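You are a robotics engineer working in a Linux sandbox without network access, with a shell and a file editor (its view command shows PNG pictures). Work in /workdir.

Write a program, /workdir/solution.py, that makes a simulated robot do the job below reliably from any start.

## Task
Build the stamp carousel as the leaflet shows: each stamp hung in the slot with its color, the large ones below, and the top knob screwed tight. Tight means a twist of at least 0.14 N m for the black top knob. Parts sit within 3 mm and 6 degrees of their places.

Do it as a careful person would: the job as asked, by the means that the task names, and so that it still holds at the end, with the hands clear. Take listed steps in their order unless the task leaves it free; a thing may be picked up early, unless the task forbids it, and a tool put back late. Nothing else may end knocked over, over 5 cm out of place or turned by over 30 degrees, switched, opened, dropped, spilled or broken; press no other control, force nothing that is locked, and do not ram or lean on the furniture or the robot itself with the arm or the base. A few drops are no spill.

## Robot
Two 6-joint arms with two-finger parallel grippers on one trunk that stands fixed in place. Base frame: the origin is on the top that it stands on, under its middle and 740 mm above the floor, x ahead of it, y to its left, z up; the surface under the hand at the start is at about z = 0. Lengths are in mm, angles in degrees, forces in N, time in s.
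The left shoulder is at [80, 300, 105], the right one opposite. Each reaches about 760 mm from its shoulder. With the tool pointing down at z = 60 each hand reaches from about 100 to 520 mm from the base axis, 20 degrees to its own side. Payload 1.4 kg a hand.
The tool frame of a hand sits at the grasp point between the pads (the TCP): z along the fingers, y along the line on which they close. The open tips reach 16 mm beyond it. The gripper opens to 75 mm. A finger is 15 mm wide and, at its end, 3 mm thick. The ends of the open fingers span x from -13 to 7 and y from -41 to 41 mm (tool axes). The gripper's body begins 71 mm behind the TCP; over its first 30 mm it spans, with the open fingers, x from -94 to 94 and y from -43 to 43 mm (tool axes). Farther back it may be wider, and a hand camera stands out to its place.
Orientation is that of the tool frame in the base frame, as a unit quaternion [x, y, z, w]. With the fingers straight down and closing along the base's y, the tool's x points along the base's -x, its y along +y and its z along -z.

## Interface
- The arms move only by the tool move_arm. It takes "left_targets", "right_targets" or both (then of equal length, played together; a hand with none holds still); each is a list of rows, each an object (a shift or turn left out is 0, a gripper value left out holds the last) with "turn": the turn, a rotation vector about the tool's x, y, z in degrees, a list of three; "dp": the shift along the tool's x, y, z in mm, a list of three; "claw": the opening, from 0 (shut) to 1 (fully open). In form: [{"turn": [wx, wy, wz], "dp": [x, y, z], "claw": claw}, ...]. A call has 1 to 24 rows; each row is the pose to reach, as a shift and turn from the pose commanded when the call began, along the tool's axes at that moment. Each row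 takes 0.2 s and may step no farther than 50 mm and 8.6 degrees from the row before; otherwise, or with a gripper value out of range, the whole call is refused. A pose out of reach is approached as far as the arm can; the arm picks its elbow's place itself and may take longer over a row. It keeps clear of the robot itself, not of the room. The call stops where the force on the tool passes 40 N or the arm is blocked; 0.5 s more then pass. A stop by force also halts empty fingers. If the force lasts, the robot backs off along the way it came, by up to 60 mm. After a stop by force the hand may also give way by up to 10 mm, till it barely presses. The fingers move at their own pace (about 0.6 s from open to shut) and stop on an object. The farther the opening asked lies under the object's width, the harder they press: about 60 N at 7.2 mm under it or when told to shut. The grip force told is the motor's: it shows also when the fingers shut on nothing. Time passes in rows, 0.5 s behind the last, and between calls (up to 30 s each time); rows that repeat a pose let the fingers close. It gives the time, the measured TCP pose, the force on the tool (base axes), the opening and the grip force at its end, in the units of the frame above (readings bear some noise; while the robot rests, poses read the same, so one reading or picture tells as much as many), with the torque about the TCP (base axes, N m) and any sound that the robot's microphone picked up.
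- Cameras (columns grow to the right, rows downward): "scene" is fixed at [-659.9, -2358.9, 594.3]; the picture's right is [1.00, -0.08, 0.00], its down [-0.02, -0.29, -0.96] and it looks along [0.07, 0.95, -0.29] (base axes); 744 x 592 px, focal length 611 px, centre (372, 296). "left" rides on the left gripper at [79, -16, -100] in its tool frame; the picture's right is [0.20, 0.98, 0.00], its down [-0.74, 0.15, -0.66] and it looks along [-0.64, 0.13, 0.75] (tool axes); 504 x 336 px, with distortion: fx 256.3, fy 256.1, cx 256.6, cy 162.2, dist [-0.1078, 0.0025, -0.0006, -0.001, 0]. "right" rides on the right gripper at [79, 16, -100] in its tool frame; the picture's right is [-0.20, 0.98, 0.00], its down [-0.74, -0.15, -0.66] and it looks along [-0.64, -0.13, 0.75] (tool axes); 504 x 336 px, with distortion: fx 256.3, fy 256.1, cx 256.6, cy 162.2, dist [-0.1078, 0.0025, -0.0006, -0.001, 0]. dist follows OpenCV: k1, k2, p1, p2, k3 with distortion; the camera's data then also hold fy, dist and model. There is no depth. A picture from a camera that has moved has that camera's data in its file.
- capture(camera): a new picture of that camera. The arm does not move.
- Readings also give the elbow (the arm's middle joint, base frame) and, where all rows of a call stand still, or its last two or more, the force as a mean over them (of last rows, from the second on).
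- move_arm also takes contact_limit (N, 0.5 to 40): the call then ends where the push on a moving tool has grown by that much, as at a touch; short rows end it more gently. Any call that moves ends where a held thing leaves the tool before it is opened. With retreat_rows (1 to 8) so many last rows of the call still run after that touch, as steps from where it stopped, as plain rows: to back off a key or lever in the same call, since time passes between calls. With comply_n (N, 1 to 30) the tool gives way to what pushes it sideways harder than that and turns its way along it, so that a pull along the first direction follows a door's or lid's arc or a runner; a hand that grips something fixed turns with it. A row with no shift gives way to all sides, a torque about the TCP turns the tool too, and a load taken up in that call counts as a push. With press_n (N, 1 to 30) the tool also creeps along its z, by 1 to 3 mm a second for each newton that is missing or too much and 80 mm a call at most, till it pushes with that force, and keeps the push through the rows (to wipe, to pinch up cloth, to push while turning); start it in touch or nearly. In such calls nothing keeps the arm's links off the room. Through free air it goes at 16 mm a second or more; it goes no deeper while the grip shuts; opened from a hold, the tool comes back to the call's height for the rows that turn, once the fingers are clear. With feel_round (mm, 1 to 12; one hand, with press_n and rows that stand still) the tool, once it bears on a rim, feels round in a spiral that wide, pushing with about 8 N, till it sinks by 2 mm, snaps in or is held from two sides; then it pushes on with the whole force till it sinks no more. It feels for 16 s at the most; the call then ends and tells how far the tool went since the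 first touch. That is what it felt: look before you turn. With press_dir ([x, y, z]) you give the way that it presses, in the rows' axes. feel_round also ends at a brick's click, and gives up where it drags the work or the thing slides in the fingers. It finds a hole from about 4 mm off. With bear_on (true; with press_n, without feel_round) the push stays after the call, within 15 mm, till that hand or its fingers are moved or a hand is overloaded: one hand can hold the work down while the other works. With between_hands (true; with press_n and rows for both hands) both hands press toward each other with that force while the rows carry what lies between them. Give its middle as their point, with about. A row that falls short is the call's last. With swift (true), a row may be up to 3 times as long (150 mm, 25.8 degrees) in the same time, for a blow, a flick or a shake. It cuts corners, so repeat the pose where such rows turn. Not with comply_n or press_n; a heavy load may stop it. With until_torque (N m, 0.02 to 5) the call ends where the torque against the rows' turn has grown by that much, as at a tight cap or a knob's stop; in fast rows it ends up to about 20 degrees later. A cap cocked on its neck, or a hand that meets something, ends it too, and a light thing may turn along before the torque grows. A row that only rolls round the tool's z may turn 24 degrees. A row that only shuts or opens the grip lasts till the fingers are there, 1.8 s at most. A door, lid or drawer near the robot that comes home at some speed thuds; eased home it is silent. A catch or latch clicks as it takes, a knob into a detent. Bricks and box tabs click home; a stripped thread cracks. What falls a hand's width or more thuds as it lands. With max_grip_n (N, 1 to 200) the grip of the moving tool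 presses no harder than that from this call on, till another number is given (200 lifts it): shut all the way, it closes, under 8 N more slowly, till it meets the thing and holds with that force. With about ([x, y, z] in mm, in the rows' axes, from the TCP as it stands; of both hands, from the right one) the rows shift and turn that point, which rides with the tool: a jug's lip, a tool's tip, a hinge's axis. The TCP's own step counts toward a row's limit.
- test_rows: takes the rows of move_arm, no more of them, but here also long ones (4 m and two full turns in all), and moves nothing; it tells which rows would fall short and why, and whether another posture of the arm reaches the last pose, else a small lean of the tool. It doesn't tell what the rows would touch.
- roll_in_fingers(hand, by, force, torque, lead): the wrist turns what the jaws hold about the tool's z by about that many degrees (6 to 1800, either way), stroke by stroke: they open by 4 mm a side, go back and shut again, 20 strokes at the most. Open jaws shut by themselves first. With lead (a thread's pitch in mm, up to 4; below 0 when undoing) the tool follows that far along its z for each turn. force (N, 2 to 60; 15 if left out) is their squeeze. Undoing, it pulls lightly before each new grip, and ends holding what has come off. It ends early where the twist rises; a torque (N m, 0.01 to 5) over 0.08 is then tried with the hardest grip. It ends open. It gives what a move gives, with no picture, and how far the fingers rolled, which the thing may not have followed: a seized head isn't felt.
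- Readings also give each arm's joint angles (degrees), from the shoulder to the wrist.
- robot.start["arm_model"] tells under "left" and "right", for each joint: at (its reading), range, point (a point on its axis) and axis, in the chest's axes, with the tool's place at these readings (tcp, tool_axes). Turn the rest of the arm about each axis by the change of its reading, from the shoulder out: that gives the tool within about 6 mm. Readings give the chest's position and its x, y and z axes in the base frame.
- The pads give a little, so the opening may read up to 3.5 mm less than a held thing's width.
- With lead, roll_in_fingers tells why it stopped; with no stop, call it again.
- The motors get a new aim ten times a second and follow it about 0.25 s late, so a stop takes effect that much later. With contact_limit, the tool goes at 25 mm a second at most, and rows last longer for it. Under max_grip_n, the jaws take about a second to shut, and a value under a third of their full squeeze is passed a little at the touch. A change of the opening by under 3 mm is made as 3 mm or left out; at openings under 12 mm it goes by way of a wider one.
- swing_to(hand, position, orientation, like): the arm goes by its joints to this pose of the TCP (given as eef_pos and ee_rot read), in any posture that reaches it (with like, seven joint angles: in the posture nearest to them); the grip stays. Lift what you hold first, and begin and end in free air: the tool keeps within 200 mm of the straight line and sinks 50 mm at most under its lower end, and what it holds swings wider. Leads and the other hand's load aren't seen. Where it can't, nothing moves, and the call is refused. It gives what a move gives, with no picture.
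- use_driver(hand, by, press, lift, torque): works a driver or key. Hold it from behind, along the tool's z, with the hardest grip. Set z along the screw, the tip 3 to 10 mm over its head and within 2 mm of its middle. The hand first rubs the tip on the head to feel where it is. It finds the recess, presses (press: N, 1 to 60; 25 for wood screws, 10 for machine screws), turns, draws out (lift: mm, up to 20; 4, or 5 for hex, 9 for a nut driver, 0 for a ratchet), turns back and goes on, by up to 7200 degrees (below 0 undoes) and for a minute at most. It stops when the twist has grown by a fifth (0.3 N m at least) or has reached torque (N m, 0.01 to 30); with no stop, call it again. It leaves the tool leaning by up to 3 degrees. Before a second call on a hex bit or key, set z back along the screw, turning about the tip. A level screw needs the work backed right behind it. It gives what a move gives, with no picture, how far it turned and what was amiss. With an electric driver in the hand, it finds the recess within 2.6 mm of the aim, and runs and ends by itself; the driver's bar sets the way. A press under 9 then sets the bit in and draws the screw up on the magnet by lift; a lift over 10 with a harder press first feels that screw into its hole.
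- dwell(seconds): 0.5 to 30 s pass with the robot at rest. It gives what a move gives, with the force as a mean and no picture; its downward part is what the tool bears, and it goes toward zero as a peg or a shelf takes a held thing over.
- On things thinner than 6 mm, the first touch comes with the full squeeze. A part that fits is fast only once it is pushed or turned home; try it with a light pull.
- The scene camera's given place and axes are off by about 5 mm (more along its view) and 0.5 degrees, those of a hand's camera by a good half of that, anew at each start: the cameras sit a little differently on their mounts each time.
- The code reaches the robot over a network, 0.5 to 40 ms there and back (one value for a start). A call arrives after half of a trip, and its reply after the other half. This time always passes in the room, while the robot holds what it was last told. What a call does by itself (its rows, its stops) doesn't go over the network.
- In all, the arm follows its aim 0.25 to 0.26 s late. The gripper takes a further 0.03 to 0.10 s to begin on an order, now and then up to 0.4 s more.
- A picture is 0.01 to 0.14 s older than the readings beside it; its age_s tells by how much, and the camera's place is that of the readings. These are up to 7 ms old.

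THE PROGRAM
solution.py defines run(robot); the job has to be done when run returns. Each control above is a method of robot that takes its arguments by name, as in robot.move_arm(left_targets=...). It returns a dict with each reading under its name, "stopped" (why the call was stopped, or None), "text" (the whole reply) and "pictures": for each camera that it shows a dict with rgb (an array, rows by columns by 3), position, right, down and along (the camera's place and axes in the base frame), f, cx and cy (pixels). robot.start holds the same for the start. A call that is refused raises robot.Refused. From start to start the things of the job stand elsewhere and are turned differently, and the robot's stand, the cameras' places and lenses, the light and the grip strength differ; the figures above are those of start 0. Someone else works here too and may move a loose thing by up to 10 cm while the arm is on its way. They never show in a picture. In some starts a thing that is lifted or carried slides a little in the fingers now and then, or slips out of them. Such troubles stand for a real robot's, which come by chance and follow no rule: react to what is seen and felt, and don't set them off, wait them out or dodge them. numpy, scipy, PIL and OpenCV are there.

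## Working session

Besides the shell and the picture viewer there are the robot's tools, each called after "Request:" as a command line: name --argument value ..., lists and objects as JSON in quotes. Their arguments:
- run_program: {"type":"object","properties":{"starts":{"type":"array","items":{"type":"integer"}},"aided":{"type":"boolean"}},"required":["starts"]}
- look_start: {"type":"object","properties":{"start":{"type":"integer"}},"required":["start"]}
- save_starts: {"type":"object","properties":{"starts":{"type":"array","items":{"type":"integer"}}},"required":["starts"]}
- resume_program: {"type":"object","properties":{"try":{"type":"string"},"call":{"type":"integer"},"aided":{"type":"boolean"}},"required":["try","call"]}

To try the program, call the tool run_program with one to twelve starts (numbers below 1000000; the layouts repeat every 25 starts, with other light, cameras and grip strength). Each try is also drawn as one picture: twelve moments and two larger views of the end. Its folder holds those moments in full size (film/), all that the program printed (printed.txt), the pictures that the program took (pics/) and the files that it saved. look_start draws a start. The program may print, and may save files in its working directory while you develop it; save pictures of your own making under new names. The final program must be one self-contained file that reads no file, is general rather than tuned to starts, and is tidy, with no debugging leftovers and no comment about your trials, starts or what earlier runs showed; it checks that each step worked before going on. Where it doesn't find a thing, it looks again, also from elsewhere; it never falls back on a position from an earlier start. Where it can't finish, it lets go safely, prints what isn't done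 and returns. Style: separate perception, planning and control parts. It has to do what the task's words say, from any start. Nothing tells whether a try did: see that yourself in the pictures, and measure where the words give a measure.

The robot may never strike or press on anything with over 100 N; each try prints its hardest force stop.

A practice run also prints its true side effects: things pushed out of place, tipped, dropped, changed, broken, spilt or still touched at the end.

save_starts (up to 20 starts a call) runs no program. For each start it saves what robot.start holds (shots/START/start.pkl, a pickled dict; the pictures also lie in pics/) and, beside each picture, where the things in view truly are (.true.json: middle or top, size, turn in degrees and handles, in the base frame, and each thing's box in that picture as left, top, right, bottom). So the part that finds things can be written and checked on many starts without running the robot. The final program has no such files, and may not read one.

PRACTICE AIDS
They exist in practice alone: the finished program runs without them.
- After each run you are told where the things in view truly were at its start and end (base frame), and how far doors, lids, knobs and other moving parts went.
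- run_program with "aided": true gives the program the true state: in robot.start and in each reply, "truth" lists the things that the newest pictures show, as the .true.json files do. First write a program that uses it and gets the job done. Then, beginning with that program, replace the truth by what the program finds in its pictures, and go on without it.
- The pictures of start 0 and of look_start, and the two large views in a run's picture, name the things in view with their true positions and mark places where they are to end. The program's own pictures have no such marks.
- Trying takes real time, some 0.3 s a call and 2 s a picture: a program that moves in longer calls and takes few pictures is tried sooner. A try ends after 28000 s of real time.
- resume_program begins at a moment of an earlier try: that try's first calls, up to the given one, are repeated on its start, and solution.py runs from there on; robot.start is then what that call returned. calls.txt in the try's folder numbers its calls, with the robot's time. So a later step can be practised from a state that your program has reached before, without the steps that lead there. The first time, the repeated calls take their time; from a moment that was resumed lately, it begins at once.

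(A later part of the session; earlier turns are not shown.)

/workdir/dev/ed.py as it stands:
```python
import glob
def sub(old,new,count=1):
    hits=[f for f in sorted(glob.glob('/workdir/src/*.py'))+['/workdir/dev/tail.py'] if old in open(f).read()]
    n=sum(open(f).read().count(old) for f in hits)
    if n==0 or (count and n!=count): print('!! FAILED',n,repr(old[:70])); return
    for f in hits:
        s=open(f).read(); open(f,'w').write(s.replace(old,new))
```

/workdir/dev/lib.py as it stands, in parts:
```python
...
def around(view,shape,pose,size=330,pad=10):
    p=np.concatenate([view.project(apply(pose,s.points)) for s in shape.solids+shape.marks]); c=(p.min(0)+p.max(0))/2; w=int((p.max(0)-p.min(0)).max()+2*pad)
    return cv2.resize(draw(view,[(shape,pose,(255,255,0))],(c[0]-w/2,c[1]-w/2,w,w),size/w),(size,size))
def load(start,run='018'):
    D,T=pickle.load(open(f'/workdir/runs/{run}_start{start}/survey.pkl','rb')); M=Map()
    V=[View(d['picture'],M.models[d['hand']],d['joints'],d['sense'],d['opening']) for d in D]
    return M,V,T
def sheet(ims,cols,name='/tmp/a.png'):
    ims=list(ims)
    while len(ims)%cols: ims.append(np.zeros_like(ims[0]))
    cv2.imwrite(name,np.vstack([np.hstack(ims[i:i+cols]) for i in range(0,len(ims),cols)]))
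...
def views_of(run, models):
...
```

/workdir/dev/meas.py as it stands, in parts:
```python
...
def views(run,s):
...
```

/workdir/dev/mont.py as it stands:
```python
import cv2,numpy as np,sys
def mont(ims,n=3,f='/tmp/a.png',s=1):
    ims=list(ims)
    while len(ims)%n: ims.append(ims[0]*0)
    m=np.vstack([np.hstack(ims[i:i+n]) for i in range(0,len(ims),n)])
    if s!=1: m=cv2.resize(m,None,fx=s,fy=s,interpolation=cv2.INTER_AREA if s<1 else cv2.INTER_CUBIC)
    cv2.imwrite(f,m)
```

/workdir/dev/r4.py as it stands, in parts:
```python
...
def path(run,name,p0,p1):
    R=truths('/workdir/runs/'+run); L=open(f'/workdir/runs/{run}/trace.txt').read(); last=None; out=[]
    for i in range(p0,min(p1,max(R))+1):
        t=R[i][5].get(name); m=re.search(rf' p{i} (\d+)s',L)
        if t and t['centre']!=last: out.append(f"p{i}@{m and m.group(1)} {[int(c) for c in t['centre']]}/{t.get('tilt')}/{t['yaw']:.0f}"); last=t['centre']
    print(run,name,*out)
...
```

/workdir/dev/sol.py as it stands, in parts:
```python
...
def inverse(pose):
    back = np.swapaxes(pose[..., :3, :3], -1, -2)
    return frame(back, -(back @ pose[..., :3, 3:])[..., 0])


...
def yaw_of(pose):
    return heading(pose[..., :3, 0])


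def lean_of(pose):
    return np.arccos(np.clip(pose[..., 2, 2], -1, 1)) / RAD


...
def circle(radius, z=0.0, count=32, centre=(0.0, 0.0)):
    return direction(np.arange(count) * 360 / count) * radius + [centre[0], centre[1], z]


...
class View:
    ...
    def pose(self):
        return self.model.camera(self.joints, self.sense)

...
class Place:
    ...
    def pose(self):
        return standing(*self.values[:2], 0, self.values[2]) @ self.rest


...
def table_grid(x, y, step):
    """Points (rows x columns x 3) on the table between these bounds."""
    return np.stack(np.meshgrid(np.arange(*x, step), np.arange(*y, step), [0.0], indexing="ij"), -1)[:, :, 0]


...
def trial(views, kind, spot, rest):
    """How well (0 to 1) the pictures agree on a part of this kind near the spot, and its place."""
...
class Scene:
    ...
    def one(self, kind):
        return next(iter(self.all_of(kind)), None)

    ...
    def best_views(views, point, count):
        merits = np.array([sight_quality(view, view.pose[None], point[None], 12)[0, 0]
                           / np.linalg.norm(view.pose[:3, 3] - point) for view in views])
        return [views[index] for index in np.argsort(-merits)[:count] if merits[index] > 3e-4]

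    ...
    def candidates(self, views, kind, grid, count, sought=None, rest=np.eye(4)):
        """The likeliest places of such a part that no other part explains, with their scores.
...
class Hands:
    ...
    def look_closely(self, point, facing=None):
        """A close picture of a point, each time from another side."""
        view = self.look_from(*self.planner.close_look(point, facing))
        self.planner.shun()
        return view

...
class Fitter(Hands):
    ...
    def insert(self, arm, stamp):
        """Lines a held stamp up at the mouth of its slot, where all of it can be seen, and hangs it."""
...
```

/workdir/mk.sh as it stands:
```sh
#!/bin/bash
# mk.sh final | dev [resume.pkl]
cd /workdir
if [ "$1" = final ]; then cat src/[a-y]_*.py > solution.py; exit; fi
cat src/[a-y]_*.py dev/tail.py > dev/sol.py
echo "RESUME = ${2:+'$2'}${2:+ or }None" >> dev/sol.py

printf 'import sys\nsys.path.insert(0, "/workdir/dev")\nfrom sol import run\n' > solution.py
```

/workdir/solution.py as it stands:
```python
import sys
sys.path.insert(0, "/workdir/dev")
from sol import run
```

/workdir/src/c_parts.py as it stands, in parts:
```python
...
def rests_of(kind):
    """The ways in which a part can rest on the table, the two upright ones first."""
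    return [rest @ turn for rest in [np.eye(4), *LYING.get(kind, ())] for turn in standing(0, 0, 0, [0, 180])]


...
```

```bash
cd /workdir/dev && cat > col2.py <<'E'
from lib import *
import time
run='/workdir/runs/084_start859'
job=pickle.load(open(run+'/st/782.pkl','rb')); sc=job.scene
c=sc.one('collar'); print(c.pose[:3,3],c.lost)
V=[v for v in views_of(run,sc.map.models) if v.index>177]
ims=[]
for vs in (V[:3],V[:6],V[5:7],V[6:8],V[7:9],V[10:12],V[:32]):
    x,y=c.pose[:2,3]; grid=table_grid((x-220,x+220),(y-220,y+220),3)
    for rest in rests_of('collar')[::2]:
        f=sorted(sc.candidates(vs,'collar',grid,12,c,rest),key=lambda o:-o[0])
        print(vs[0].index,vs[-1].index,lean_of(rest),[(round(s,2),p.pose[:2,3].round(),round(yaw_of(p.pose@inverse(rest)))) for s,p,k in f[:3]])
        if lean_of(rest)>45:
            s,p=trial(sc.best_views(vs,np.array([225,0,13.]),3) or vs[:1],'collar',np.array([225,0,0.]),rest); print('    direct',round(s,2),p.pose[:3,3],round(yaw_of(p.pose@inverse(rest))))
            for v in sc.best_views(vs,np.array([225,0,13.]),3): ims.append(around(v,SHAPES['collar'],inverse(v.pose)@p.pose,220,14))
sheet(ims,6)
E
python3 col2.py
```

```text
[264.53  37.86   0.  ] True
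178 180 0.0 [(np.float64(0.57), array([288.,  93.]), 0), (np.float64(0.49), array([227.,  -0.]), 0), (np.float64(0.33), array([273.,  44.]), 0)]
178 180 90.0 [(np.float64(0.66), array([227.,  -1.]), 171), (np.float64(0.43), array([255.,  85.]), -105), (np.float64(0.36), array([289.,  57.]), -93)]
    direct 0.65 [227.79  -0.25  14.  ] 177
178 183 0.0 [(np.float64(0.5), array([225.,  -1.]), 0), (np.float64(0.31), array([241., 161.]), 0), (np.float64(0.26), array([273.,  52.]), 0)]
178 183 90.0 [(np.float64(0.64), array([227.,  -1.]), 171), (np.float64(0.49), array([286.,  45.]), 81), (np.float64(0.41), array([235., 149.]), 177)]
    direct 0.61 [227.77  -0.5   14.  ] 174
183 184 0.0 [(np.float64(0.32), array([308.,  72.]), 0), (np.float64(0.26), array([323.,  78.]), 0), (np.float64(0.22), array([247., 175.]), 0)]
183 184 90.0 [(np.float64(0.41), array([309., 102.]), -51), (np.float64(0.36), array([311., 104.]), -51), (np.float64(0.34), array([282.,  43.]), 87)]
    direct 0.52 [229.79  -0.25  14.  ] 177
184 185 0.0 [(np.float64(0.37), array([303., 105.]), 0), (np.float64(0.25), array([350.,  69.]), 0), (np.float64(0.19), array([243., 170.]), 0)]
184 185 90.0 [(np.float64(0.3), array([287., 110.]), -132), (np.float64(0.26), array([236., 147.]), 180), (np.float64(0.25), array([320.,  88.]), -81)]
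    direct 0.0 [196.26 -23.25  14.  ] -9
185 186 0.0 [(np.float64(0.24), array([270., 204.]), 0), (np.float64(0.19), array([273.,  44.]), 0), (np.float64(0.18), array([294., 223.]), 0)]
185 186 90.0 [(np.float64(0.4), array([263., 205.]), -51), (np.float64(0.35), array([281., 122.]), -126), (np.float64(0.3), array([288.,  61.]), -102)]
    direct 0.65 [220.23   0.5   14.  ] -6
188 189 0.0 [(np.float64(0.36), array([233.,   7.]), 0), (np.float64(0.28), array([268., 202.]), 0), (np.float64(0.25), array([294.,  90.]), 0)]
188 189 90.0 [(np.float64(0.49), array([223.,  -1.]), 156), (np.float64(0.47), array([149.,  74.]), -87), (np.float64(0.37), array([271., 124.]), 30)]
    direct 0.22 [231.16  -4.4   14.  ] 150
178 209 0.0 [(np.float64(0.35), array([295., 111.]), 0), (np.float64(0.33), array([227.,   3.]), 0), (np.float64(0.16), array([242., 169.]), 0)]
178 209 90.0 [(np.float64(0.67), array([228.,  -2.]), 174), (np.float64(0.35), array([483., 246.]), 180), (np.float64(0.31), array([288., 109.]), -129)]
    direct 0.77 [220.23   0.5   14.  ] -6
```

View /tmp/a.png

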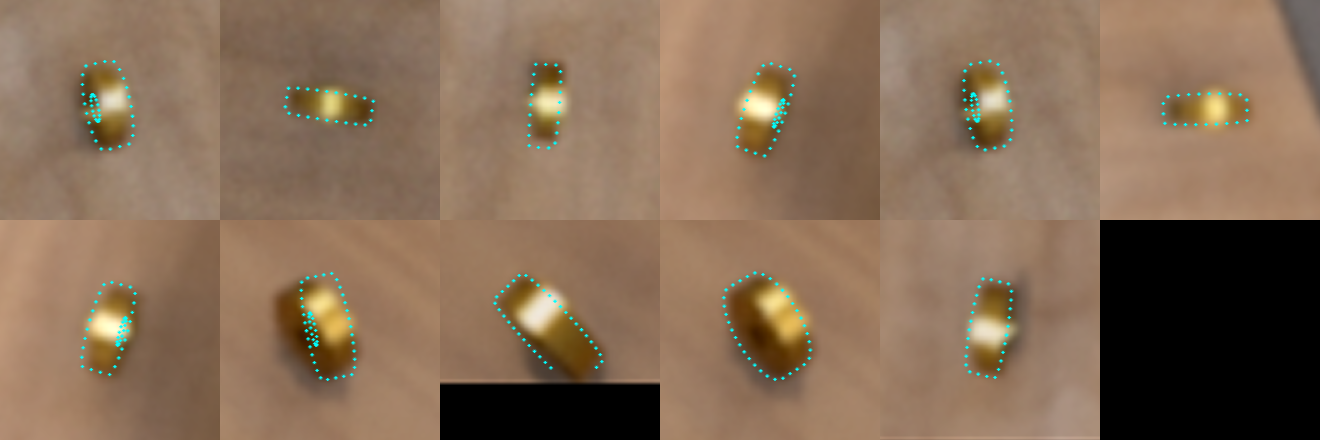

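```bash
cd /workdir && python3 - <<'E'
import sys; sys.path.insert(0,'/workdir/dev')
from ed import sub
sub('''    def refind(self, views, part, reach, least):
        """Looks for a part up to reach from where it was; tells whether it was found."""
        x, y''','''    def whereabouts(self, views, part, reach):
        """The places up to reach from its last one at which a part may be, with their scores, the likeliest first."""
        x, y''')
sub('''        for score, place in sorted(found, key=lambda one: -one[0]):
            middle =''','''        return sorted(found, key=lambda one: -one[0])

    def refind(self, views, part, reach, least):
        """Looks for a part up to reach from where it was; tells whether it was found."""
        for score, place in self.whereabouts(views, part, reach):
            middle =''')
sub('''        for shift in [np.zeros(3)] * 2 + list(circle(110, count=5)):
            with suppress(Trouble):
                views.append(self.look_closely(centre + shift))''','''        lead = [np.r_[place.pose[:2, 3], 20] for score, place in self.scene.whereabouts(views, part, 220)[:1] if score > 0.5]
        for spot in lead * 2 + [centre] * 2 + list(centre + circle(110, count=5)):
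            with suppress(Trouble):
                views.append(self.look_closely(spot))''')
E
awk 'length>125{print FILENAME": "FNR}' src/*.py; ./mk.sh dev 084_start859/782; ls dev/UNTIL dev/EXP dev/DROP dev/VERBOSE 2>&1
```

```text
ls: cannot access 'dev/UNTIL': No such file or directory
ls: cannot access 'dev/EXP': No such file or directory
ls: cannot access 'dev/DROP': No such file or directory
ls: cannot access 'dev/VERBOSE': No such file or directory
```

Request:
resume_program --try "084_start859" --call 782 --aided true

```text
start 859: the program ran to its end; ended at 2370 s after 331 calls; force stops 0; side effects: none; picture: runs/085_start859/film.png
truly, at the start (base frame, mm): long wooden sleeve middle [463.0, 63.0, 33.0], turned -177.0 degrees; large stamp wheel middle [411.0, 439.0, 15.0], turned -10.0 degrees; large red stamp middle [449.0, 238.0, 32.0], turned 23.0 degrees; large blue stamp middle [203.0, 539.0, 32.0], turned 123.0 degrees; large yellow stamp middle [248.0, -16.0, 32.0], turned -12.0 degrees; large purple stamp middle [79.0, 426.0, 32.0], turned -159.0 degrees; large green stamp middle [180.0, 175.0, 32.0], turned 136.0 degrees; large teal stamp middle [310.0, 275.0, 32.0], turned 110.0 degrees; large orange stamp middle [174.0, 270.0, 32.0], turned 80.0 degrees; short wooden sleeve middle [378.0, 50.0, 23.0], turned 96.0 degrees; small stamp wheel middle [429.0, -57.0, 15.0], turned 89.0 degrees; small black stamp middle [371.0, -194.0, 29.0], turned 82.0 degrees; small green stamp middle [52.0, -83.0, 29.0], turned 123.0 degrees; small red stamp middle [183.0, -84.0, 29.0], turned 157.0 degrees; small yellow stamp middle [505.0, 131.0, 29.0], turned 73.0 degrees; black top knob middle [161.0, 80.0, 15.0], turned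 -49.0 degrees
truly, at the end (base frame, mm): large stamp wheel middle [334.0, 141.0, 98.0], turned -177.0 degrees; large red stamp middle [264.0, 137.0, 75.0], turned -86.0 degrees; large blue stamp middle [287.0, 90.0, 75.0], turned -42.0 degrees; large yellow stamp middle [339.0, 71.0, 75.0], turned 4.0 degrees; large purple stamp middle [386.0, 96.0, 75.0], turned 48.0 degrees; large teal stamp middle [329.0, 211.0, 75.0], turned -176.0 degrees; large orange stamp middle [282.0, 187.0, 75.0], turned -132.0 degrees; small stamp wheel middle [335.0, 142.0, 173.0], turned -64.0 degrees; small black stamp middle [358.0, 97.0, 153.0], turned 27.0 degrees; small orange stamp middle [386.0, 139.0, 153.0], turned 87.0 degrees; small green stamp middle [364.0, 185.0, 153.0], turned 146.0 degrees; small red stamp middle [312.0, 188.0, 153.0], turned -153.0 degrees; small blue stamp middle [284.0, 146.0, 153.0], turned -93.0 degrees; small yellow stamp middle [307.0, 99.0, 153.0], turned -37.0 degrees; brass collar middle [334.0, 142.0, 192.0], turned 143.0 degrees; black top knob middle [334.0, 142.0, 212.0], turned -14.0 degrees
The carousel is built and its knob is tight.
VERDICT ?brass collar !black top knob [-173.   -61.  -196.5] 0/-0.9/gr4 1/0.1/re0 0/-0.1/gr2 1/-0.8/bl4 -3/-0.7/ye5 1/-1.5/bl0 0/-1.2/pu3 1/-0.6/pi5 1/0.2/te6 0/-0.6/or7 0/-0.6/bl1 1/-0.6/re3 1/-0.9/or1 1/0.2/ye2
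calls 1113 pics 56 clock 2370 real 452 cpu 19
```

```bash
cd /workdir && head -50 runs/085_start859/trace.txt | cut -c1-190
```

```text
[782 p0 0s] AUDIT large stamp
[782 p0 0s]   side look left tilt 42 aside 45
[785 p1 1696s]   wheel True sup 0.88 n 131 x1 [-1.3 -0.8 82.1] yaw -175.6 lean 0.2
[785 p1 1696s]   hung True pink sup 0.64 n 171 x10 [-0.1  0.5  0.3 -0.5 -0.5  0.9] TRUE yaw 0 out -1.1
[785 p1 1696s]   side look left tilt 42 aside 4
[787 p2 1698s]   wheel True sup 0.95 n 105 x1 [-0.2 -0.1 82.2] yaw -175.5 lean 0.2
[787 p2 1698s]   hung True teal sup 0.86 n 202 x1 [ 0.9  0.2  0.3 -0.6 -0.4  0.2] TRUE yaw 1 out -0.6
[787 p2 1698s]   side look left tilt 42 aside 0
[789 p3 1703s]   wheel True sup 0.91 n 106 x1 [-0.5 -0.4 82.3] yaw -175.1 lean 0.1
[789 p3 1703s]   hung True orange sup 0.80 n 198 x1 [-0.   0.7  0.3 -0.6 -0.4 -1.2] TRUE yaw -1 out -0.3
[789 p3 1703s]   side look left tilt 42 aside -5
[791 p4 1706s]   wheel True sup 0.89 n 112 x1 [-0.7 -0.5 82.4] yaw -175.4 lean 0.1
[791 p4 1706s]   hung True red sup 0.84 n 200 x1 [ 0.   0.1  0.3 -0.3  0.1  1.4] TRUE yaw 1 out 0.3
[791 p4 1706s]   side look right tilt 42 aside -20
[796 p5 1717s]   wheel True sup 0.99 n 96 x1 [-0.7  0.3 83. ] yaw -175.5 lean 0.1
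[796 p5 1717s]   hung True blue sup 0.83 n 229 x1 [-0.6  1.1  0.2 -0.1  0.2 -0. ] TRUE yaw -1 out -1.2
[796 p5 1717s]   side look right tilt 42 aside -4
[798 p6 1720s]   wheel True sup 0.93 n 104 x1 [ 0.6  0.6 82.8] yaw -175.7 lean 0.3
[798 p6 1720s]   hung True yellow sup 0.80 n 213 x1 [ 1.3 -1.2  0.5 -0.8  0.5  1.4] TRUE yaw 0 out 1.3
[798 p6 1720s]   side look right tilt 42 aside -30
[801 p7 1726s]   wheel True sup 0.95 n 99 x1 [-0.   0.9 82.5] yaw -175.7 lean 0.0
[801 p7 1726s]   hung True purple sup 0.74 n 205 x10 [ 1.5  0.8  0.2  0.1 -0.3 -0.7] TRUE yaw -1 out -1.1
[801 p7 1726s] AUDITED []
[801 p7 1726s] AUDIT small stamp
[801 p7 1726s]   side look left tilt 42 aside 44
[806 p8 1739s]   wheel True sup 0.90 n 108 x1 [  0.8  -0.2 157.3] yaw -123.0 lean 0.0
[806 p8 1739s]   hung True green sup 0.72 n 85 x10 [-0.2 -0.9  0.5 -1.  -0.4 -0. ] TRUE yaw 0 out 0.2
[806 p8 1739s]   side look left tilt 35 aside 4
[808 p9 1741s]   wheel True sup 0.97 n 99 x1 [ -0.1   0.3 158. ] yaw -122.6 lean 0.3
[808 p9 1741s]   hung True red sup 0.79 n 151 x1 [ 0.3  0.5  0.2 -0.7  0.1  1.2] TRUE yaw 1 out -0.1
[808 p9 1741s]   side look left tilt 42 aside 3
[810 p10 1745s]   wheel True sup 0.97 n 104 x1 [ -0.2   0.  157.6] yaw -122.8 lean 0.2
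[810 p10 1745s]   hung True blue sup 0.82 n 156 x1 [-0.3  0.9  0.3 -0.3  0.2  1.3] TRUE yaw 2 out -0.9
[810 p10 1745s]   side look right tilt 35 aside 23
[814 p11 1754s]   wheel True sup 0.99 n 96 x1 [  0.8   1.4 157.8] yaw -123.0 lean 0.1
[814 p11 1754s]   hung True yellow sup 0.80 n 158 x1 [ 0.8  1.   0.3 -0.9 -0.  -3.2] TRUE yaw -3 out -1.2
[814 p11 1754s]   side look right tilt 42 aside -19
[816 p12 1755s]   wheel True sup 0.88 n 108 x1 [  1.    0.5 157.5] yaw -123.0 lean 0.1
[816 p12 1755s]   hung True black sup 0.74 n 168 x10 [ 0.7  0.7  0.2 -0.5  0.3  1.4] TRUE yaw 2 out -1.0
[816 p12 1755s] AUDITED []
[816 p12 1755s] SEARCH collar
[826 p15 1781s]   refind collar (220, 0.7) False [0. 0.] 0 label 0.0 lean 0 None
[838 p18 1814s]   refind collar (220, 0.7) False [0. 0.] 0 label 0.0 lean 0 None
[838 p18 1814s]   close look [229.3  -0.6  20. ]
[840 p19 1823s]   refind collar (240, 0.66) False [0. 0.] 0 label 0.0 lean 0 None
[840 p19 1823s]   close look [229.3  -0.6  20. ]
[842 p20 1827s]   refind collar (240, 0.66) True [-44.6 -37.2] -28 label 0.0 lean 90 None
[842 p20 1827s] TAKE left collar cost 2.2 tilt 90 way 0 ang 0.0 [219.9   0.7  14. ]
[848 p21 1841s]   seen sup 0.88 n 50 x1 [-0.  -1.4 -0.5 -1.1  0.   0. ] label 0.0
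[851 p21 1847s]   width 25.2
```

View /workdir/runs/085_start859/film.png

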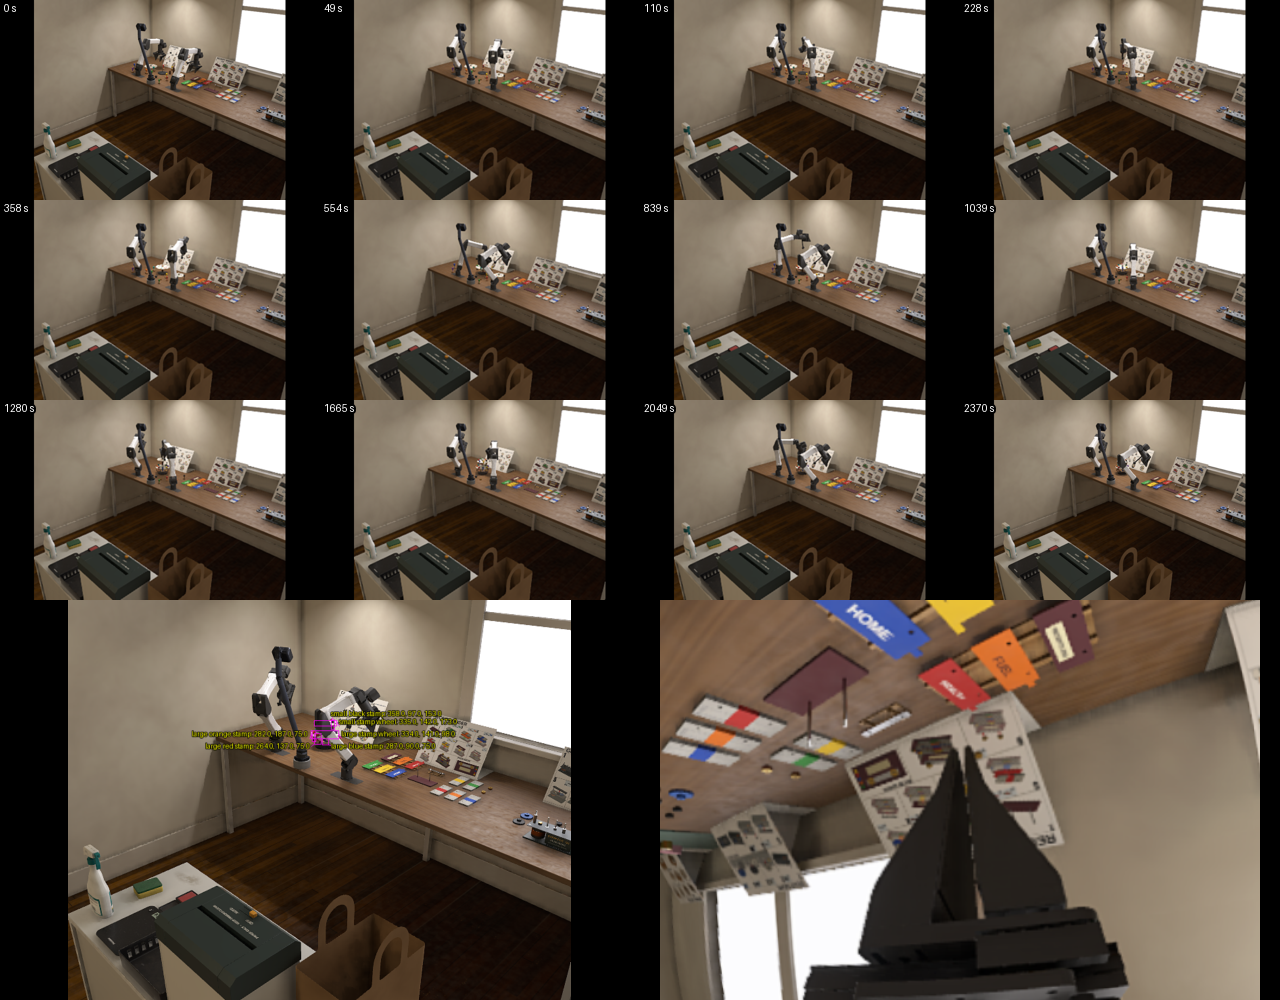

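```bash
cd /workdir && sed -n 50,75p runs/085_start859/trace.txt | cut -c1-170; cat src/b_arm.py src/d_view.py src/e_map.py
```

```text
[851 p21 1847s]   width 25.2
[853 p22 1849s]   held True sup 0.97 n 35 x1 [-0.1  0.2  0.5  0.5  0.2 -0. ] label 0.0 
[853 p22 1849s] POST left collar cost 1.7 tilt 90 way 0 ang 0.0 [  0.   0. 188.]
[856 p23 1857s]   held True sup 0.80 n 34 x7 [ 0.2  0.1  0.2  0.3 -0.4  0.2] label 0.0 
[859 p23 1865s]   tapped in [ -6.5   0.2 206.1]
[862 p23 1870s]   caught False [ -8.1  -0.  208. ]
[864 p24 1873s]   held True sup 0.65 n 33 x7 [ 0.2  0.2  0.3  0.1 -1.4  1.6] label 0.0 
[867 p24 1882s]   tapped in [ -5.5   1.  206.5]
[870 p24 1887s]   caught False [ -6.9   2.3 206.8]
[872 p25 1890s]   held True sup 0.76 n 34 x7 [ 0.   0.  -0.   0.1  0.1  0.7] label 0.0 
[874 p25 1898s]   tapped in [ -3.4   0.8 202.8]
[877 p25 1903s]   caught True [ -3.1   0.6 204.8]
[883 p25 1920s]   lowered [ -2.5   1.6 198.2] 188.0
[884 p26 1920s]   held False sup 0.47 n 35 x7 [0. 0. 0. 0. 0. 0.] label 0.0 
[884 p26 1920s]   release at [ -2.5   1.6 198.2]
[886 p27 1920s]   threaded False sup 0.27 n 74 x1 [  0.   0. 188.]
[887 p27 1922s] INSPECT collar
[887 p27 1922s]   close look [330.  140.1 192.8]
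[890 p28 1926s]   threaded True sup 0.72 n 57 x1 [ -0.1   0.  187. ]
[890 p28 1926s] TAKE left knob cost 1.6 tilt 33 way 0 ang 0.0 [155.8  80.9   0. ]
[894 p29 1933s]   seen sup 0.99 n 86 x1 [-0.4 -0.2 -0.5  0.   0.  -1.5] label 0.0
[897 p29 1938s]   width 28.5
[899 p30 1940s]   held True sup 0.91 n 57 x1 [ 1.  -0.1 -0.2  0.6  0.8  0.7] label 0.0 
[899 p30 1940s] POST left knob cost 1.6 tilt 34 way 0 ang 0.0 [  0.   0. 196.]
[901 p31 1945s]   held True sup 0.93 n 56 x1 [ 0.5 -0.3 -0.2 -0.4 -0.6 -3. ] label 0.0 
[905 p32 1956s]   held True sup 1.00 n 57 x1 [ 0.  -0.1  0.   0.1  0.4 -1.4] label 0.0 


# ======================================================================================
# The arms. Joints are counted so that both arms are alike, each in the frame of its base.
# ======================================================================================

SIDES, OTHER = {"left": 1, "right": -1}, {"left": "right", "right": "left"}
JOINT_LOW = np.array([-148.0, -88.0, 2.0, -88.0, -88.0, -118.0])
JOINT_HIGH = np.array([148.0, 118.0, 175.0, 88.0, 88.0, 118.0])
JOINT_LEVERS = np.array([7, 7, 6, 4, 4, 2.5])
SHOULDER = np.array([20.0, 0.0, 105.0])
UPPER_ARM, FOREARM, FOREARM_BEND, WRIST = 264.0, 252.24, 13.76, 74.0
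TOOL_OFFSET, WRIST_MOTOR = np.array([44.0, 0.0, 166.3]), np.array([-64.0, 0.0, -9.0])
FULL_OPENING, SHUT = 75.0, 3.0
# A finger, layer by layer in the tool's frame: z, its least x and its thickness.
FINGER = np.array([(-64, -56, 26), (-45, -58, 21.5), (-12, -29, 7.5), (1.5, -17, 5.2), (16, -3, 2.7)])
FINGER_EDGE = 7.5


def arm_base(hand):
    return standing(60.0, 300.0 * SIDES[hand])


def parked(hand):
    return np.array([20.0 * SIDES[hand], -38, 100, 80, 0, 0])


def body_room(x, y, z):
    """The distance to the robot's fixed pieces: the arms' bases, and the mast with its stand."""
    def beyond(*axes):
        return np.sqrt(sum(np.maximum(axis, 0) ** 2 for axis in axes))

    base = arm_base("left")[:3, 3]
    return np.min([beyond(abs(x - base[0]) - 38, abs(abs(y) - base[1]) - 102, z - 68),
                   beyond(np.hypot(x, y) - 55, z - 75), beyond(np.hypot(x + 42, y) - 56)], 0)


def links(joints):
    """The shoulder, elbow, forearm's end, wrist and the motor that sticks out of it, and the pose of the tool."""
    q = np.moveaxis(np.asarray(joints, float), -1, 0)
    swivel = rot(2, q[0])
    palm = swivel @ rot(1, q[1] + q[2] + q[3])
    shoulder = swivel @ SHOULDER
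    elbow = shoulder + (swivel @ rot(1, q[1]))[..., 2] * UPPER_ARM
    knuckle = elbow + (swivel @ rot(1, q[1] + q[2] - FOREARM_BEND))[..., 2] * FOREARM
    wrist = knuckle + palm[..., 2] * WRIST
    rotation = palm @ rot(0, q[4]) @ rot(2, q[5])
    return (np.stack([shoulder, elbow, knuckle, wrist, wrist + palm @ WRIST_MOTOR], -2),
            frame(rotation, wrist + rotation @ TOOL_OFFSET))


def solve_joints(pose):
    """The joints for a pose of the tool, elbow up; NaN where the arm is too short."""
    wrist = pose[..., :3, 3] - pose[..., :3, :3] @ TOOL_OFFSET
    swivel = heading(wrist)
    turn = rot(2, -swivel) @ pose[..., :3, :3]
    pitch = np.arctan2(turn[..., 0, 2], turn[..., 2, 2]) / RAD % 360
    out = np.hypot(wrist[..., 0], wrist[..., 1]) - SHOULDER[0] - WRIST * np.sin(pitch * RAD)
    up = wrist[..., 2] - SHOULDER[2] - WRIST * np.cos(pitch * RAD)
    cosine = (out ** 2 + up ** 2 - UPPER_ARM ** 2 - FOREARM ** 2) / (2 * UPPER_ARM * FOREARM)
    bend = np.arccos(np.where(abs(cosine) < 1, cosine, np.nan))
    lift = (np.arctan2(out, up) - np.arctan2(FOREARM * np.sin(bend), UPPER_ARM + FOREARM * cosine)) / RAD
    elbow = bend / RAD + FOREARM_BEND
    sway = np.arcsin(np.clip(-turn[..., 1, 2], -1, 1)) / RAD
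    roll = np.arctan2(turn[..., 1, 0], turn[..., 1, 1]) / RAD
    return np.stack([swivel, lift, elbow, pitch - lift - elbow, sway, roll], -1)


def joint_room(joints):
    """How far the joints are from their nearest limit; negative where there is no solution."""
    return np.nan_to_num(np.minimum(joints - JOINT_LOW, JOINT_HIGH - joints).min(-1), nan=-90)


def gravity_load(joints, own=1.0, payload=0.0):
    """The torque in N m on each joint from the arm's own weight and from a payload in kg."""
    points, tool = links(joints)
    shoulder, elbow, knuckle, wrist = np.moveaxis(points, -2, 0)[:4]
    weights = [((shoulder + elbow) / 2, 1.2), ((elbow + knuckle) / 2, 1.0), (knuckle, 0.4), (wrist, 0.4),
               (wrist + 60 * tool[..., :3, 2], 0.6)]
    weights = [(centre, own * mass) for centre, mass in weights] + [(tool[..., :3, 3], payload)]
    pitch_axis = rot(2, joints[..., 0])[..., 1]
    sway_axis = np.cross(pitch_axis, wrist - knuckle) / WRIST
    load = np.zeros(joints.shape)
    for joint, pivot, axis, first in ((1, shoulder, pitch_axis, 0), (2, elbow, pitch_axis, 1),
                                      (3, knuckle, pitch_axis, 3), (4, wrist, sway_axis, 4)):
        moment = sum((centre - pivot) * mass for centre, mass in weights[first:]) * 9.81e-3
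        load[..., joint] = moment[..., 0] * axis[..., 1] - moment[..., 1] * axis[..., 0]
    return load


def finger_hulls(opening):
    corners = np.array([corner for z, back, thick in FINGER for corner in
                        ((back, 0, z), (back, 3, z), (FINGER_EDGE, 0, z), (FINGER_EDGE, thick, z))])
    return [(corners + [0, opening / 2, 0]) * [1, side, 1] for side in (-1, 1)]


def tool_pose(position, yaw, tilt):
    """The tool pointing down, then tilted toward the heading yaw; the jaws close level."""
    return frame(rot(2, yaw) @ rot(1, 180 - np.asarray(tilt, float)), position)


class ArmModel:
    """Where the tool and its camera truly are for given readings of the joints."""

    BASE, OFFSET, FLEX, PLAY, MOUNT = (slice(start, start + 6) for start in range(0, 30, 6))
    USUAL = np.r_[np.zeros(12), 0, 0.04, 0.04, 0.3, 0.75, 0, -0.18, -0.05, -0.05, -0.05, -0.14, -0.1, np.zeros(6)]
    SPREAD = np.r_[15, 10, 5, 1.5, 1.5, 0.01, 2, 2, 2, 4, 3, 3, 0.001, 0.03, 0.03, 0.3, 0.4, 0.001,
                   0.08, 0.06, 0.06, 0.08, 0.08, 0.08, 2.5, 2.5, 2.5, 0.4, 0.4, 0.4]

    def __init__(self, hand, errors=USUAL):
        self.hand = hand
        self.revise(errors)

    def revise(self, errors):
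        side = SIDES[self.hand]
        axes = np.c_[[0.203 * side, 0.979, 0], [-0.739, 0.152 * side, -0.656], [-0.642, 0.134 * side, 0.755]]
        mount = frame(Rotation.from_matrix(axes).as_matrix(), [79, -16 * side, -100])
        self.errors = errors
        self.base = arm_base(self.hand) @ from_twist(errors[self.BASE])
        self.mount = mount @ from_twist(errors[self.MOUNT])

    def _slip(self, joints, sense):
        errors = self.errors
        return errors[self.OFFSET] + errors[self.FLEX] * gravity_load(joints) + errors[self.PLAY] * sense

    def links(self, joints, sense=0.0):
        """sense is, for each joint, the way that its motor last pushed (-1 to 1)."""
        points, tool = links(joints + self._slip(joints, sense))
        return apply(self.base, points), self.base @ tool

    def tool(self, joints, sense=0.0):
        return self.links(joints, sense)[1]

    def camera(self, joints, sense=0.0):
        return self.tool(joints, sense) @ self.mount

    def hides(self, joints, point):
        """Whether a shoulder or upper arm, its own or the parked arm's, is between the camera and a point."""
        points, tool = self.links(joints)
        other = apply(arm_base(OTHER[self.hand]), links(parked(OTHER[self.hand]))[0])
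        eye, shares = (tool @ self.mount)[..., None, :3, 3], np.array([[5, 0], [4, 1], [3, 2], [2, 3]]) / 5
        centres, ray = np.concatenate([shares @ arm[..., :2, :] - eye for arm in (points, other)], -2), point - eye
        share = np.clip(np.sum(centres * ray, -1) / np.sum(ray ** 2, -1), 0, 1)
        return np.any(np.linalg.norm(centres - share[..., None] * ray, axis=-1) < [66, 48, 46, 46] * 2, -1)

    def joints(self, pose, sense=0.0):
        true = solve_joints(inverse(self.base) @ pose)
        return true - self._slip(true - self.errors[self.OFFSET], sense)


# ======================================================================================
# Perception: pictures, outlines and fitting a shape to a picture
# ======================================================================================

class View:
    """A picture of a hand camera and how its arm stood. Points are given in the camera's frame."""

    def __init__(self, picture, model, joints, sense, opening):
        self.model, self.joints, self.sense = model, joints, sense
        self.rgb = picture["rgb"].astype(np.float32)
        self.light = (self.rgb / 255) ** 2.2
        self.size = np.array(self.rgb.shape[1::-1])
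        self.focal = np.array([picture["f"], picture.get("fy", picture["f"])], float)
        self.centre = np.array([picture["cx"], picture["cy"]], float)
        self.lens = np.array(picture.get("dist", np.zeros(5)), float)
        self.hidden = np.zeros(self.rgb.shape[:2], np.uint8)
        for hull in finger_hulls(opening):
            self.cover(self.hidden, apply(inverse(model.mount), hull), 4)
        self.hidden[int(0.78 * self.size[1]):, int(0.12 * self.size[0]):int(0.88 * self.size[0])] = 1

    @property
    def pose(self):
        return self.model.camera(self.joints, self.sense)

    def project(self, points):
        """Pixels of the points; what is far outside the picture stays outside."""
        flat = points[..., :2] / np.maximum(points[..., 2:], 1.0)
        x, y = flat[..., 0], flat[..., 1]
        k1, k2, p1, p2, k3 = self.lens
        r2 = np.minimum(x * x + y * y, 2.6)
        scale = 1 + r2 * (k1 + r2 * (k2 + r2 * k3))
        near = r2 < 2.6
        bent = np.stack([x * scale + near * (2 * p1 * x * y + p2 * (r2 + 2 * x * x)),
                         y * scale + near * (2 * p2 * x * y + p1 * (r2 + 2 * y * y))], -1)
        return np.clip(bent * self.focal + self.centre, -5000, 5000)

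    def locate(self, points):
        """Pixels of points that are given in the base frame, and their distances."""
        local = apply(inverse(self.pose), points.reshape(-1, 3)).reshape(points.shape)
        return np.where(local[..., 2:] > 20, self.project(local), -5000), np.linalg.norm(local, axis=-1)

    def sample(self, pixels, image=None):
        """Colors (or the values of another image of this size) at the pixels."""
        image = self.rgb if image is None else image
        shape = pixels.shape[:-1] + image.shape[2:]
        count = pixels.size // 2
        grid = np.zeros((count // 512 + 1, 512, 2), np.float32)
        grid.reshape(-1, 2)[:count] = pixels.reshape(-1, 2)
        values = cv2.remap(image, grid, None, cv2.INTER_LINEAR, borderMode=cv2.BORDER_REPLICATE)
        return values.reshape((-1,) + image.shape[2:])[:count].reshape(shape)

    def shows(self, pixels, border=3):
        inside = np.all((pixels >= border) & (pixels < self.size - 1 - border), -1)
        at = np.clip(np.rint(pixels), 0, self.size - 1).astype(int)
        return inside & (self.hidden[at[..., 1], at[..., 0]] == 0)

    def cover(self, mask, points, margin=2):
        """Paints the convex hull of the points into the mask."""
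        if points[:, 2].min() > 5:
            hull = cv2.convexHull(np.rint(self.project(points)).astype(np.int32))
            cv2.fillConvexPoly(mask, hull, 1)
            if margin:
                cv2.polylines(mask, [hull], True, 1, 2 * margin)

    def without(self, hulls, margin=2):
        """The same view with these convex things hidden as well."""
        other = copy.copy(self)
        other.hidden = self.hidden.copy()
        for points in hulls:
            self.cover(other.hidden, points, margin)
        return other


@dataclass
class Outline:
    """Samples of a shape's visible edges: where they are on the shape and in the picture."""
    points: np.ndarray
    pixels: np.ndarray
    normals: np.ndarray
    paints: np.ndarray

    def only(self, keep):
        return Outline(self.points[keep], self.pixels[keep], self.normals[keep], self.paints[keep])

    def uncrowded(self):
        """Without the samples that run so close beside the edge of a label that they merge with it."""
        label = self.paints == "label"
        near = np.linalg.norm(self.pixels[:, None] - self.pixels[label], axis=2) < 2.8
        return self.only(label | ~np.any(near & (abs(self.normals @ self.normals[label].T) > 0.7), 1))


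def outline(view, shape, pose, spacing=2.0):
    """The edges of a shape at this pose in the camera's frame; normals point out of the paint."""
    eye = inverse(pose)[:3, 3]
    hulls, parts = [], []
    for solid in shape.solids:
        pixels = view.project(apply(pose, solid.points))
        order = cv2.convexHull(pixels.astype(np.float32), returnPoints=False)[:, 0]
        corners = pixels[order]
        sides = np.roll(corners, -1, 0) - corners
        normals = unit(sides[:, ::-1] * [1, -1])
        hulls.append((corners, normals))
        if solid.paint:
            ends = np.r_[0, np.cumsum(np.linalg.norm(sides, axis=1))]
            count = int(np.clip(ends[-1] / spacing, 12, 160))
            along = np.interp((np.arange(count) + 0.5) / count * ends[-1], ends, np.arange(len(ends)))
            side = np.minimum(along.astype(int), len(order) - 1)
            first, second = solid.points[order[side]], solid.points[np.roll(order, -1)[side]]
            parts.append((solid, first + (second - first) * (along - side)[:, None], normals[side]))
    for mark in shape.marks:
        seen = np.sum(unit(eye - mark.points) * mark.facing, 1) > 0.12
        points = mark.points[seen]
        step = view.project(apply(pose, points + 0.1 * np.cross(mark.facing, mark.outward)[seen]))
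        pixels = view.project(apply(pose, points))
        normals = unit((step - pixels)[:, ::-1] * [1, -1])
        outward = view.project(apply(pose, points + 0.1 * mark.outward[seen])) - pixels
        parts.append((mark, points, normals * np.sign(np.sum(normals * outward, 1))[:, None]))
    kept = []
    for owner, points, normals in parts:
        pixels = view.project(apply(pose, points))
        keep = view.shows(pixels) & (apply(pose, points)[:, 2] > 20)
        for solid, (corners, sides) in zip(shape.solids, hulls):
            if solid is not owner and (solid.paint == owner.paint or solid.may_hide(owner, eye)):
                keep &= (pixels @ sides.T - np.sum(corners * sides, 1)).max(1, initial=-1) > 1.0
        kept.append((points[keep], pixels[keep], normals[keep], np.full(keep.sum(), owner.paint, object)))
    return Outline(*(np.concatenate(column) for column in zip(*kept))).uncrowded()


def find_edges(view, line, reach):
    """For each sample, the offset along its normal to the nearest clear edge, and its contrast."""
    steps = np.arange(-reach - 2, reach + 2.01, 0.5)
    light = view.sample(line.pixels[:, None] + line.normals[:, None] * steps[:, None], view.light)
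    shade = 255 * light ** (1 / 2.2)
    slope = np.linalg.norm(shade[:, 2:] - shade[:, :-2], axis=2)
    steps = steps[1:-1]
    peak = np.zeros(slope.shape, bool)
    peak[:, 3:-3] = (slope[:, 3:-3] >= slope[:, 2:-4]) & (slope[:, 3:-3] >= slope[:, 4:-2])
    merit = peak * slope / (slope + 15) * np.exp(-0.5 * (steps / reach) ** 2)
    best, each = merit.argmax(1), np.arange(len(merit))
    contrast = np.where(merit.max(1) > 0, slope[each, best], 0)
    rise = light[:, 2:] - light[:, :-2]
    rise = np.sum(rise * unit(rise[each, best])[:, None], 2) * (abs(steps - steps[best, None]) <= 1.5)
    weight = np.maximum(rise - 0.55 * rise.max(1, keepdims=True), 0)
    return (weight * steps).sum(1) / np.maximum(weight.sum(1), 1e-9), contrast


@dataclass
class Fit:
    """A shape's pose in the camera's frame and how well the picture supports it.

    pull is the twist by which the picture alone would move the pose on, and surprise tells how
    far the pose is from its prior, as a sum of squares in units of the slack.
    """
    pose: np.ndarray
    information: np.ndarray
    pull: np.ndarray
    support: float
    samples: int
    surprise: float = 0.0

    @property
    def merit(self):
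        return self.support - 0.004 * min(self.surprise, 30)


def fit_shape(view, shape, pose, slack, reaches=(5, 3, 2, 1.5), prior=None, pivot=np.eye(4)):
    """Moves the pose onto the picture's edges.

    slack gives how far the prior pose may be off, along and about the axes of a pivot on the shape.
    """
    prior = pose if prior is None else prior
    nudges = from_twist(0.01 * np.eye(6))
    scaled = to_twist(inverse(pivot) @ nudges @ pivot) / 0.01 / slack
    stiffness = scaled @ scaled.T
    for reach in reaches:
        line = outline(view, shape, pose)
        if len(line.points) < 10:
            return Fit(pose, np.zeros((6, 6)), np.zeros(6), 0.0, 0)
        offsets, contrast = find_edges(view, line, reach)
        moved = view.project(apply(pose @ nudges, line.points))
        jacobian = np.sum((moved - line.pixels) * line.normals, 2).T / 0.01
        trust = contrast ** 2 / (contrast ** 2 + 8.0 ** 2) / 0.5 ** 2
        away, step = to_twist(inverse(prior) @ pose), np.zeros(6)
        for scale in np.geomspace(reach * 0.6, max(0.35, reach * 0.15), 5):
            weight = trust / (1 + ((offsets - jacobian @ step) / scale) ** 2) ** 2
            information = jacobian.T @ (jacobian * weight[:, None])
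            step = np.linalg.solve(information + stiffness, jacobian.T @ (weight * offsets) - stiffness @ away)
        pose = pose @ from_twist(step)
    support = np.mean((abs(offsets - jacobian @ step) < 0.8) & (contrast > 5))
    pull = np.linalg.solve(information + 0.01 * np.eye(6), jacobian.T @ (weight * (offsets - jacobian @ step)))
    return Fit(pose, information, pull, support, len(offsets), (away + step) @ stiffness @ (away + step))


def best_fit(fits, enough):
    """The best of these fits, which are made one by one until one is good enough."""
    best = next(fits)
    while best.merit < enough and (fit := next(fits, None)):
        best = max(best, fit, key=lambda fit: fit.merit)
    return best


def fit_near(view, shape, pose, slack, pivot, slips, enough):
    """The fit of a shape that is most likely still at this pose, but may have made one of these slips."""
    starts = [(pose, (2.5, 2, 1.5))] + [(pose @ pivot @ slip @ inverse(pivot), (9, 6, 4, 3, 2, 1.5)) for slip in slips]
    return best_fit((fit_shape(view, shape, start, slack, reaches, pose, pivot) for start, reaches in starts), enough)


# ======================================================================================
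# Perception: one map of the table and the errors of both arms, from all that was seen
# ======================================================================================

class Place:
    """Where a part rested for a while: its x, y and yaw are refined as it is seen."""

    def __init__(self, pose, rest=np.eye(4)):
        level = pose @ inverse(rest)
        self.values, self.rest = np.r_[level[:2, 3], yaw_of(level)], rest

    @property
    def pose(self):
        return standing(*self.values[:2], 0, self.values[2]) @ self.rest


class Attached:
    """Where a part is that rides on something else with a pose: a hand, the post or a wheel."""

    def __init__(self, base, offset):
        self.base, self.offset = base, offset

    @property
    def pose(self):
        return self.base.pose @ self.offset


class Sighting:
    """The fit of a part at a place in one picture."""

    FLOOR = np.diag(np.square([0.3, 0.3, 0.3, 0.12, 0.12, 0.12]))

    def __init__(self, view, fit, place):
        self.model, self.joints, self.sense = view.model, view.joints, view.sense
        self.back, self.pull, self.place, self.rest = inverse(fit.pose), fit.pull, place, place.rest
        spread = np.linalg.inv(0.25 * fit.information + 1e-4 * np.eye(6)) + self.FLOOR
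        self.scale = np.linalg.inv(np.linalg.cholesky(spread))


class Map:
    def __init__(self):
        self.models = {hand: ArmModel(hand) for hand in SIDES}
        self.sightings = []

    def knows(self, model):
        """Whether this arm's camera has seen enough to tell how the arm truly stands."""
        return len({tuple(sighting.joints) for sighting in self.sightings if sighting.model is model}) >= 3

    @staticmethod
    def _misses(model, sightings):
        """How far each sighting lies from the map, in units of its own uncertainty, and the
        slopes of that by the model's errors and by the place's values."""
        joints, senses, backs, pulls, scales, rests, values = map(np.array, zip(*[
            (one.joints, one.sense, one.back, one.pull, one.scale, one.rest, one.place.values) for one in sightings]))

        def misses(errors, values):
            cameras = ArmModel(model.hand, errors).camera(joints, senses)
            seen = inverse(cameras) @ standing(values[:, 0], values[:, 1], 0, values[:, 2]) @ rests
            return np.einsum("nij,nj->ni", scales, to_twist(backs @ seen) - pulls)

        now = misses(model.errors, values)
        nudged = [misses(model.errors + row[:-3], values + row[-3:]) for row in 0.001 * np.eye(len(model.errors) + 3)]
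        return now, np.moveaxis(nudged - now, 0, -1) / 0.001

    def adjust(self, tolerances=(3,)):
        """Refines places and arm models; sightings far beyond the tolerance count for little."""
        places = list(dict.fromkeys(sighting.place for sighting in self.sightings))
        count = len(ArmModel.USUAL)
        index = {place: 2 * count + 3 * number + np.arange(3) for number, place in enumerate(places)}
        firmness = np.r_[np.tile(ArmModel.SPREAD, 2) ** -2.0, np.full(3 * len(places), 1e-4)]
        for tolerance in tolerances:
            normal, moment = np.diag(firmness), np.zeros(len(firmness))
            for first, model in zip((0, count), self.models.values()):
                moment[first:first + count] = (ArmModel.USUAL - model.errors) / ArmModel.SPREAD ** 2
                own = [sighting for sighting in self.sightings if sighting.model is model]
                for sighting, miss, slope in zip(own, *self._misses(model, own)) if own else ():
                    used = np.r_[first:first + count, index[sighting.place]]
                    weight = 1 / (1 + miss @ miss / tolerance ** 2)
                    normal[np.ix_(used, used)] += weight * slope.T @ slope
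                    moment[used] -= weight * slope.T @ miss
            step = np.linalg.solve(normal, moment)
            for first, model in zip((0, count), self.models.values()):
                model.revise(model.errors + step[first:first + count])
            for place in places:
                place.values = place.values + step[index[place]]
```

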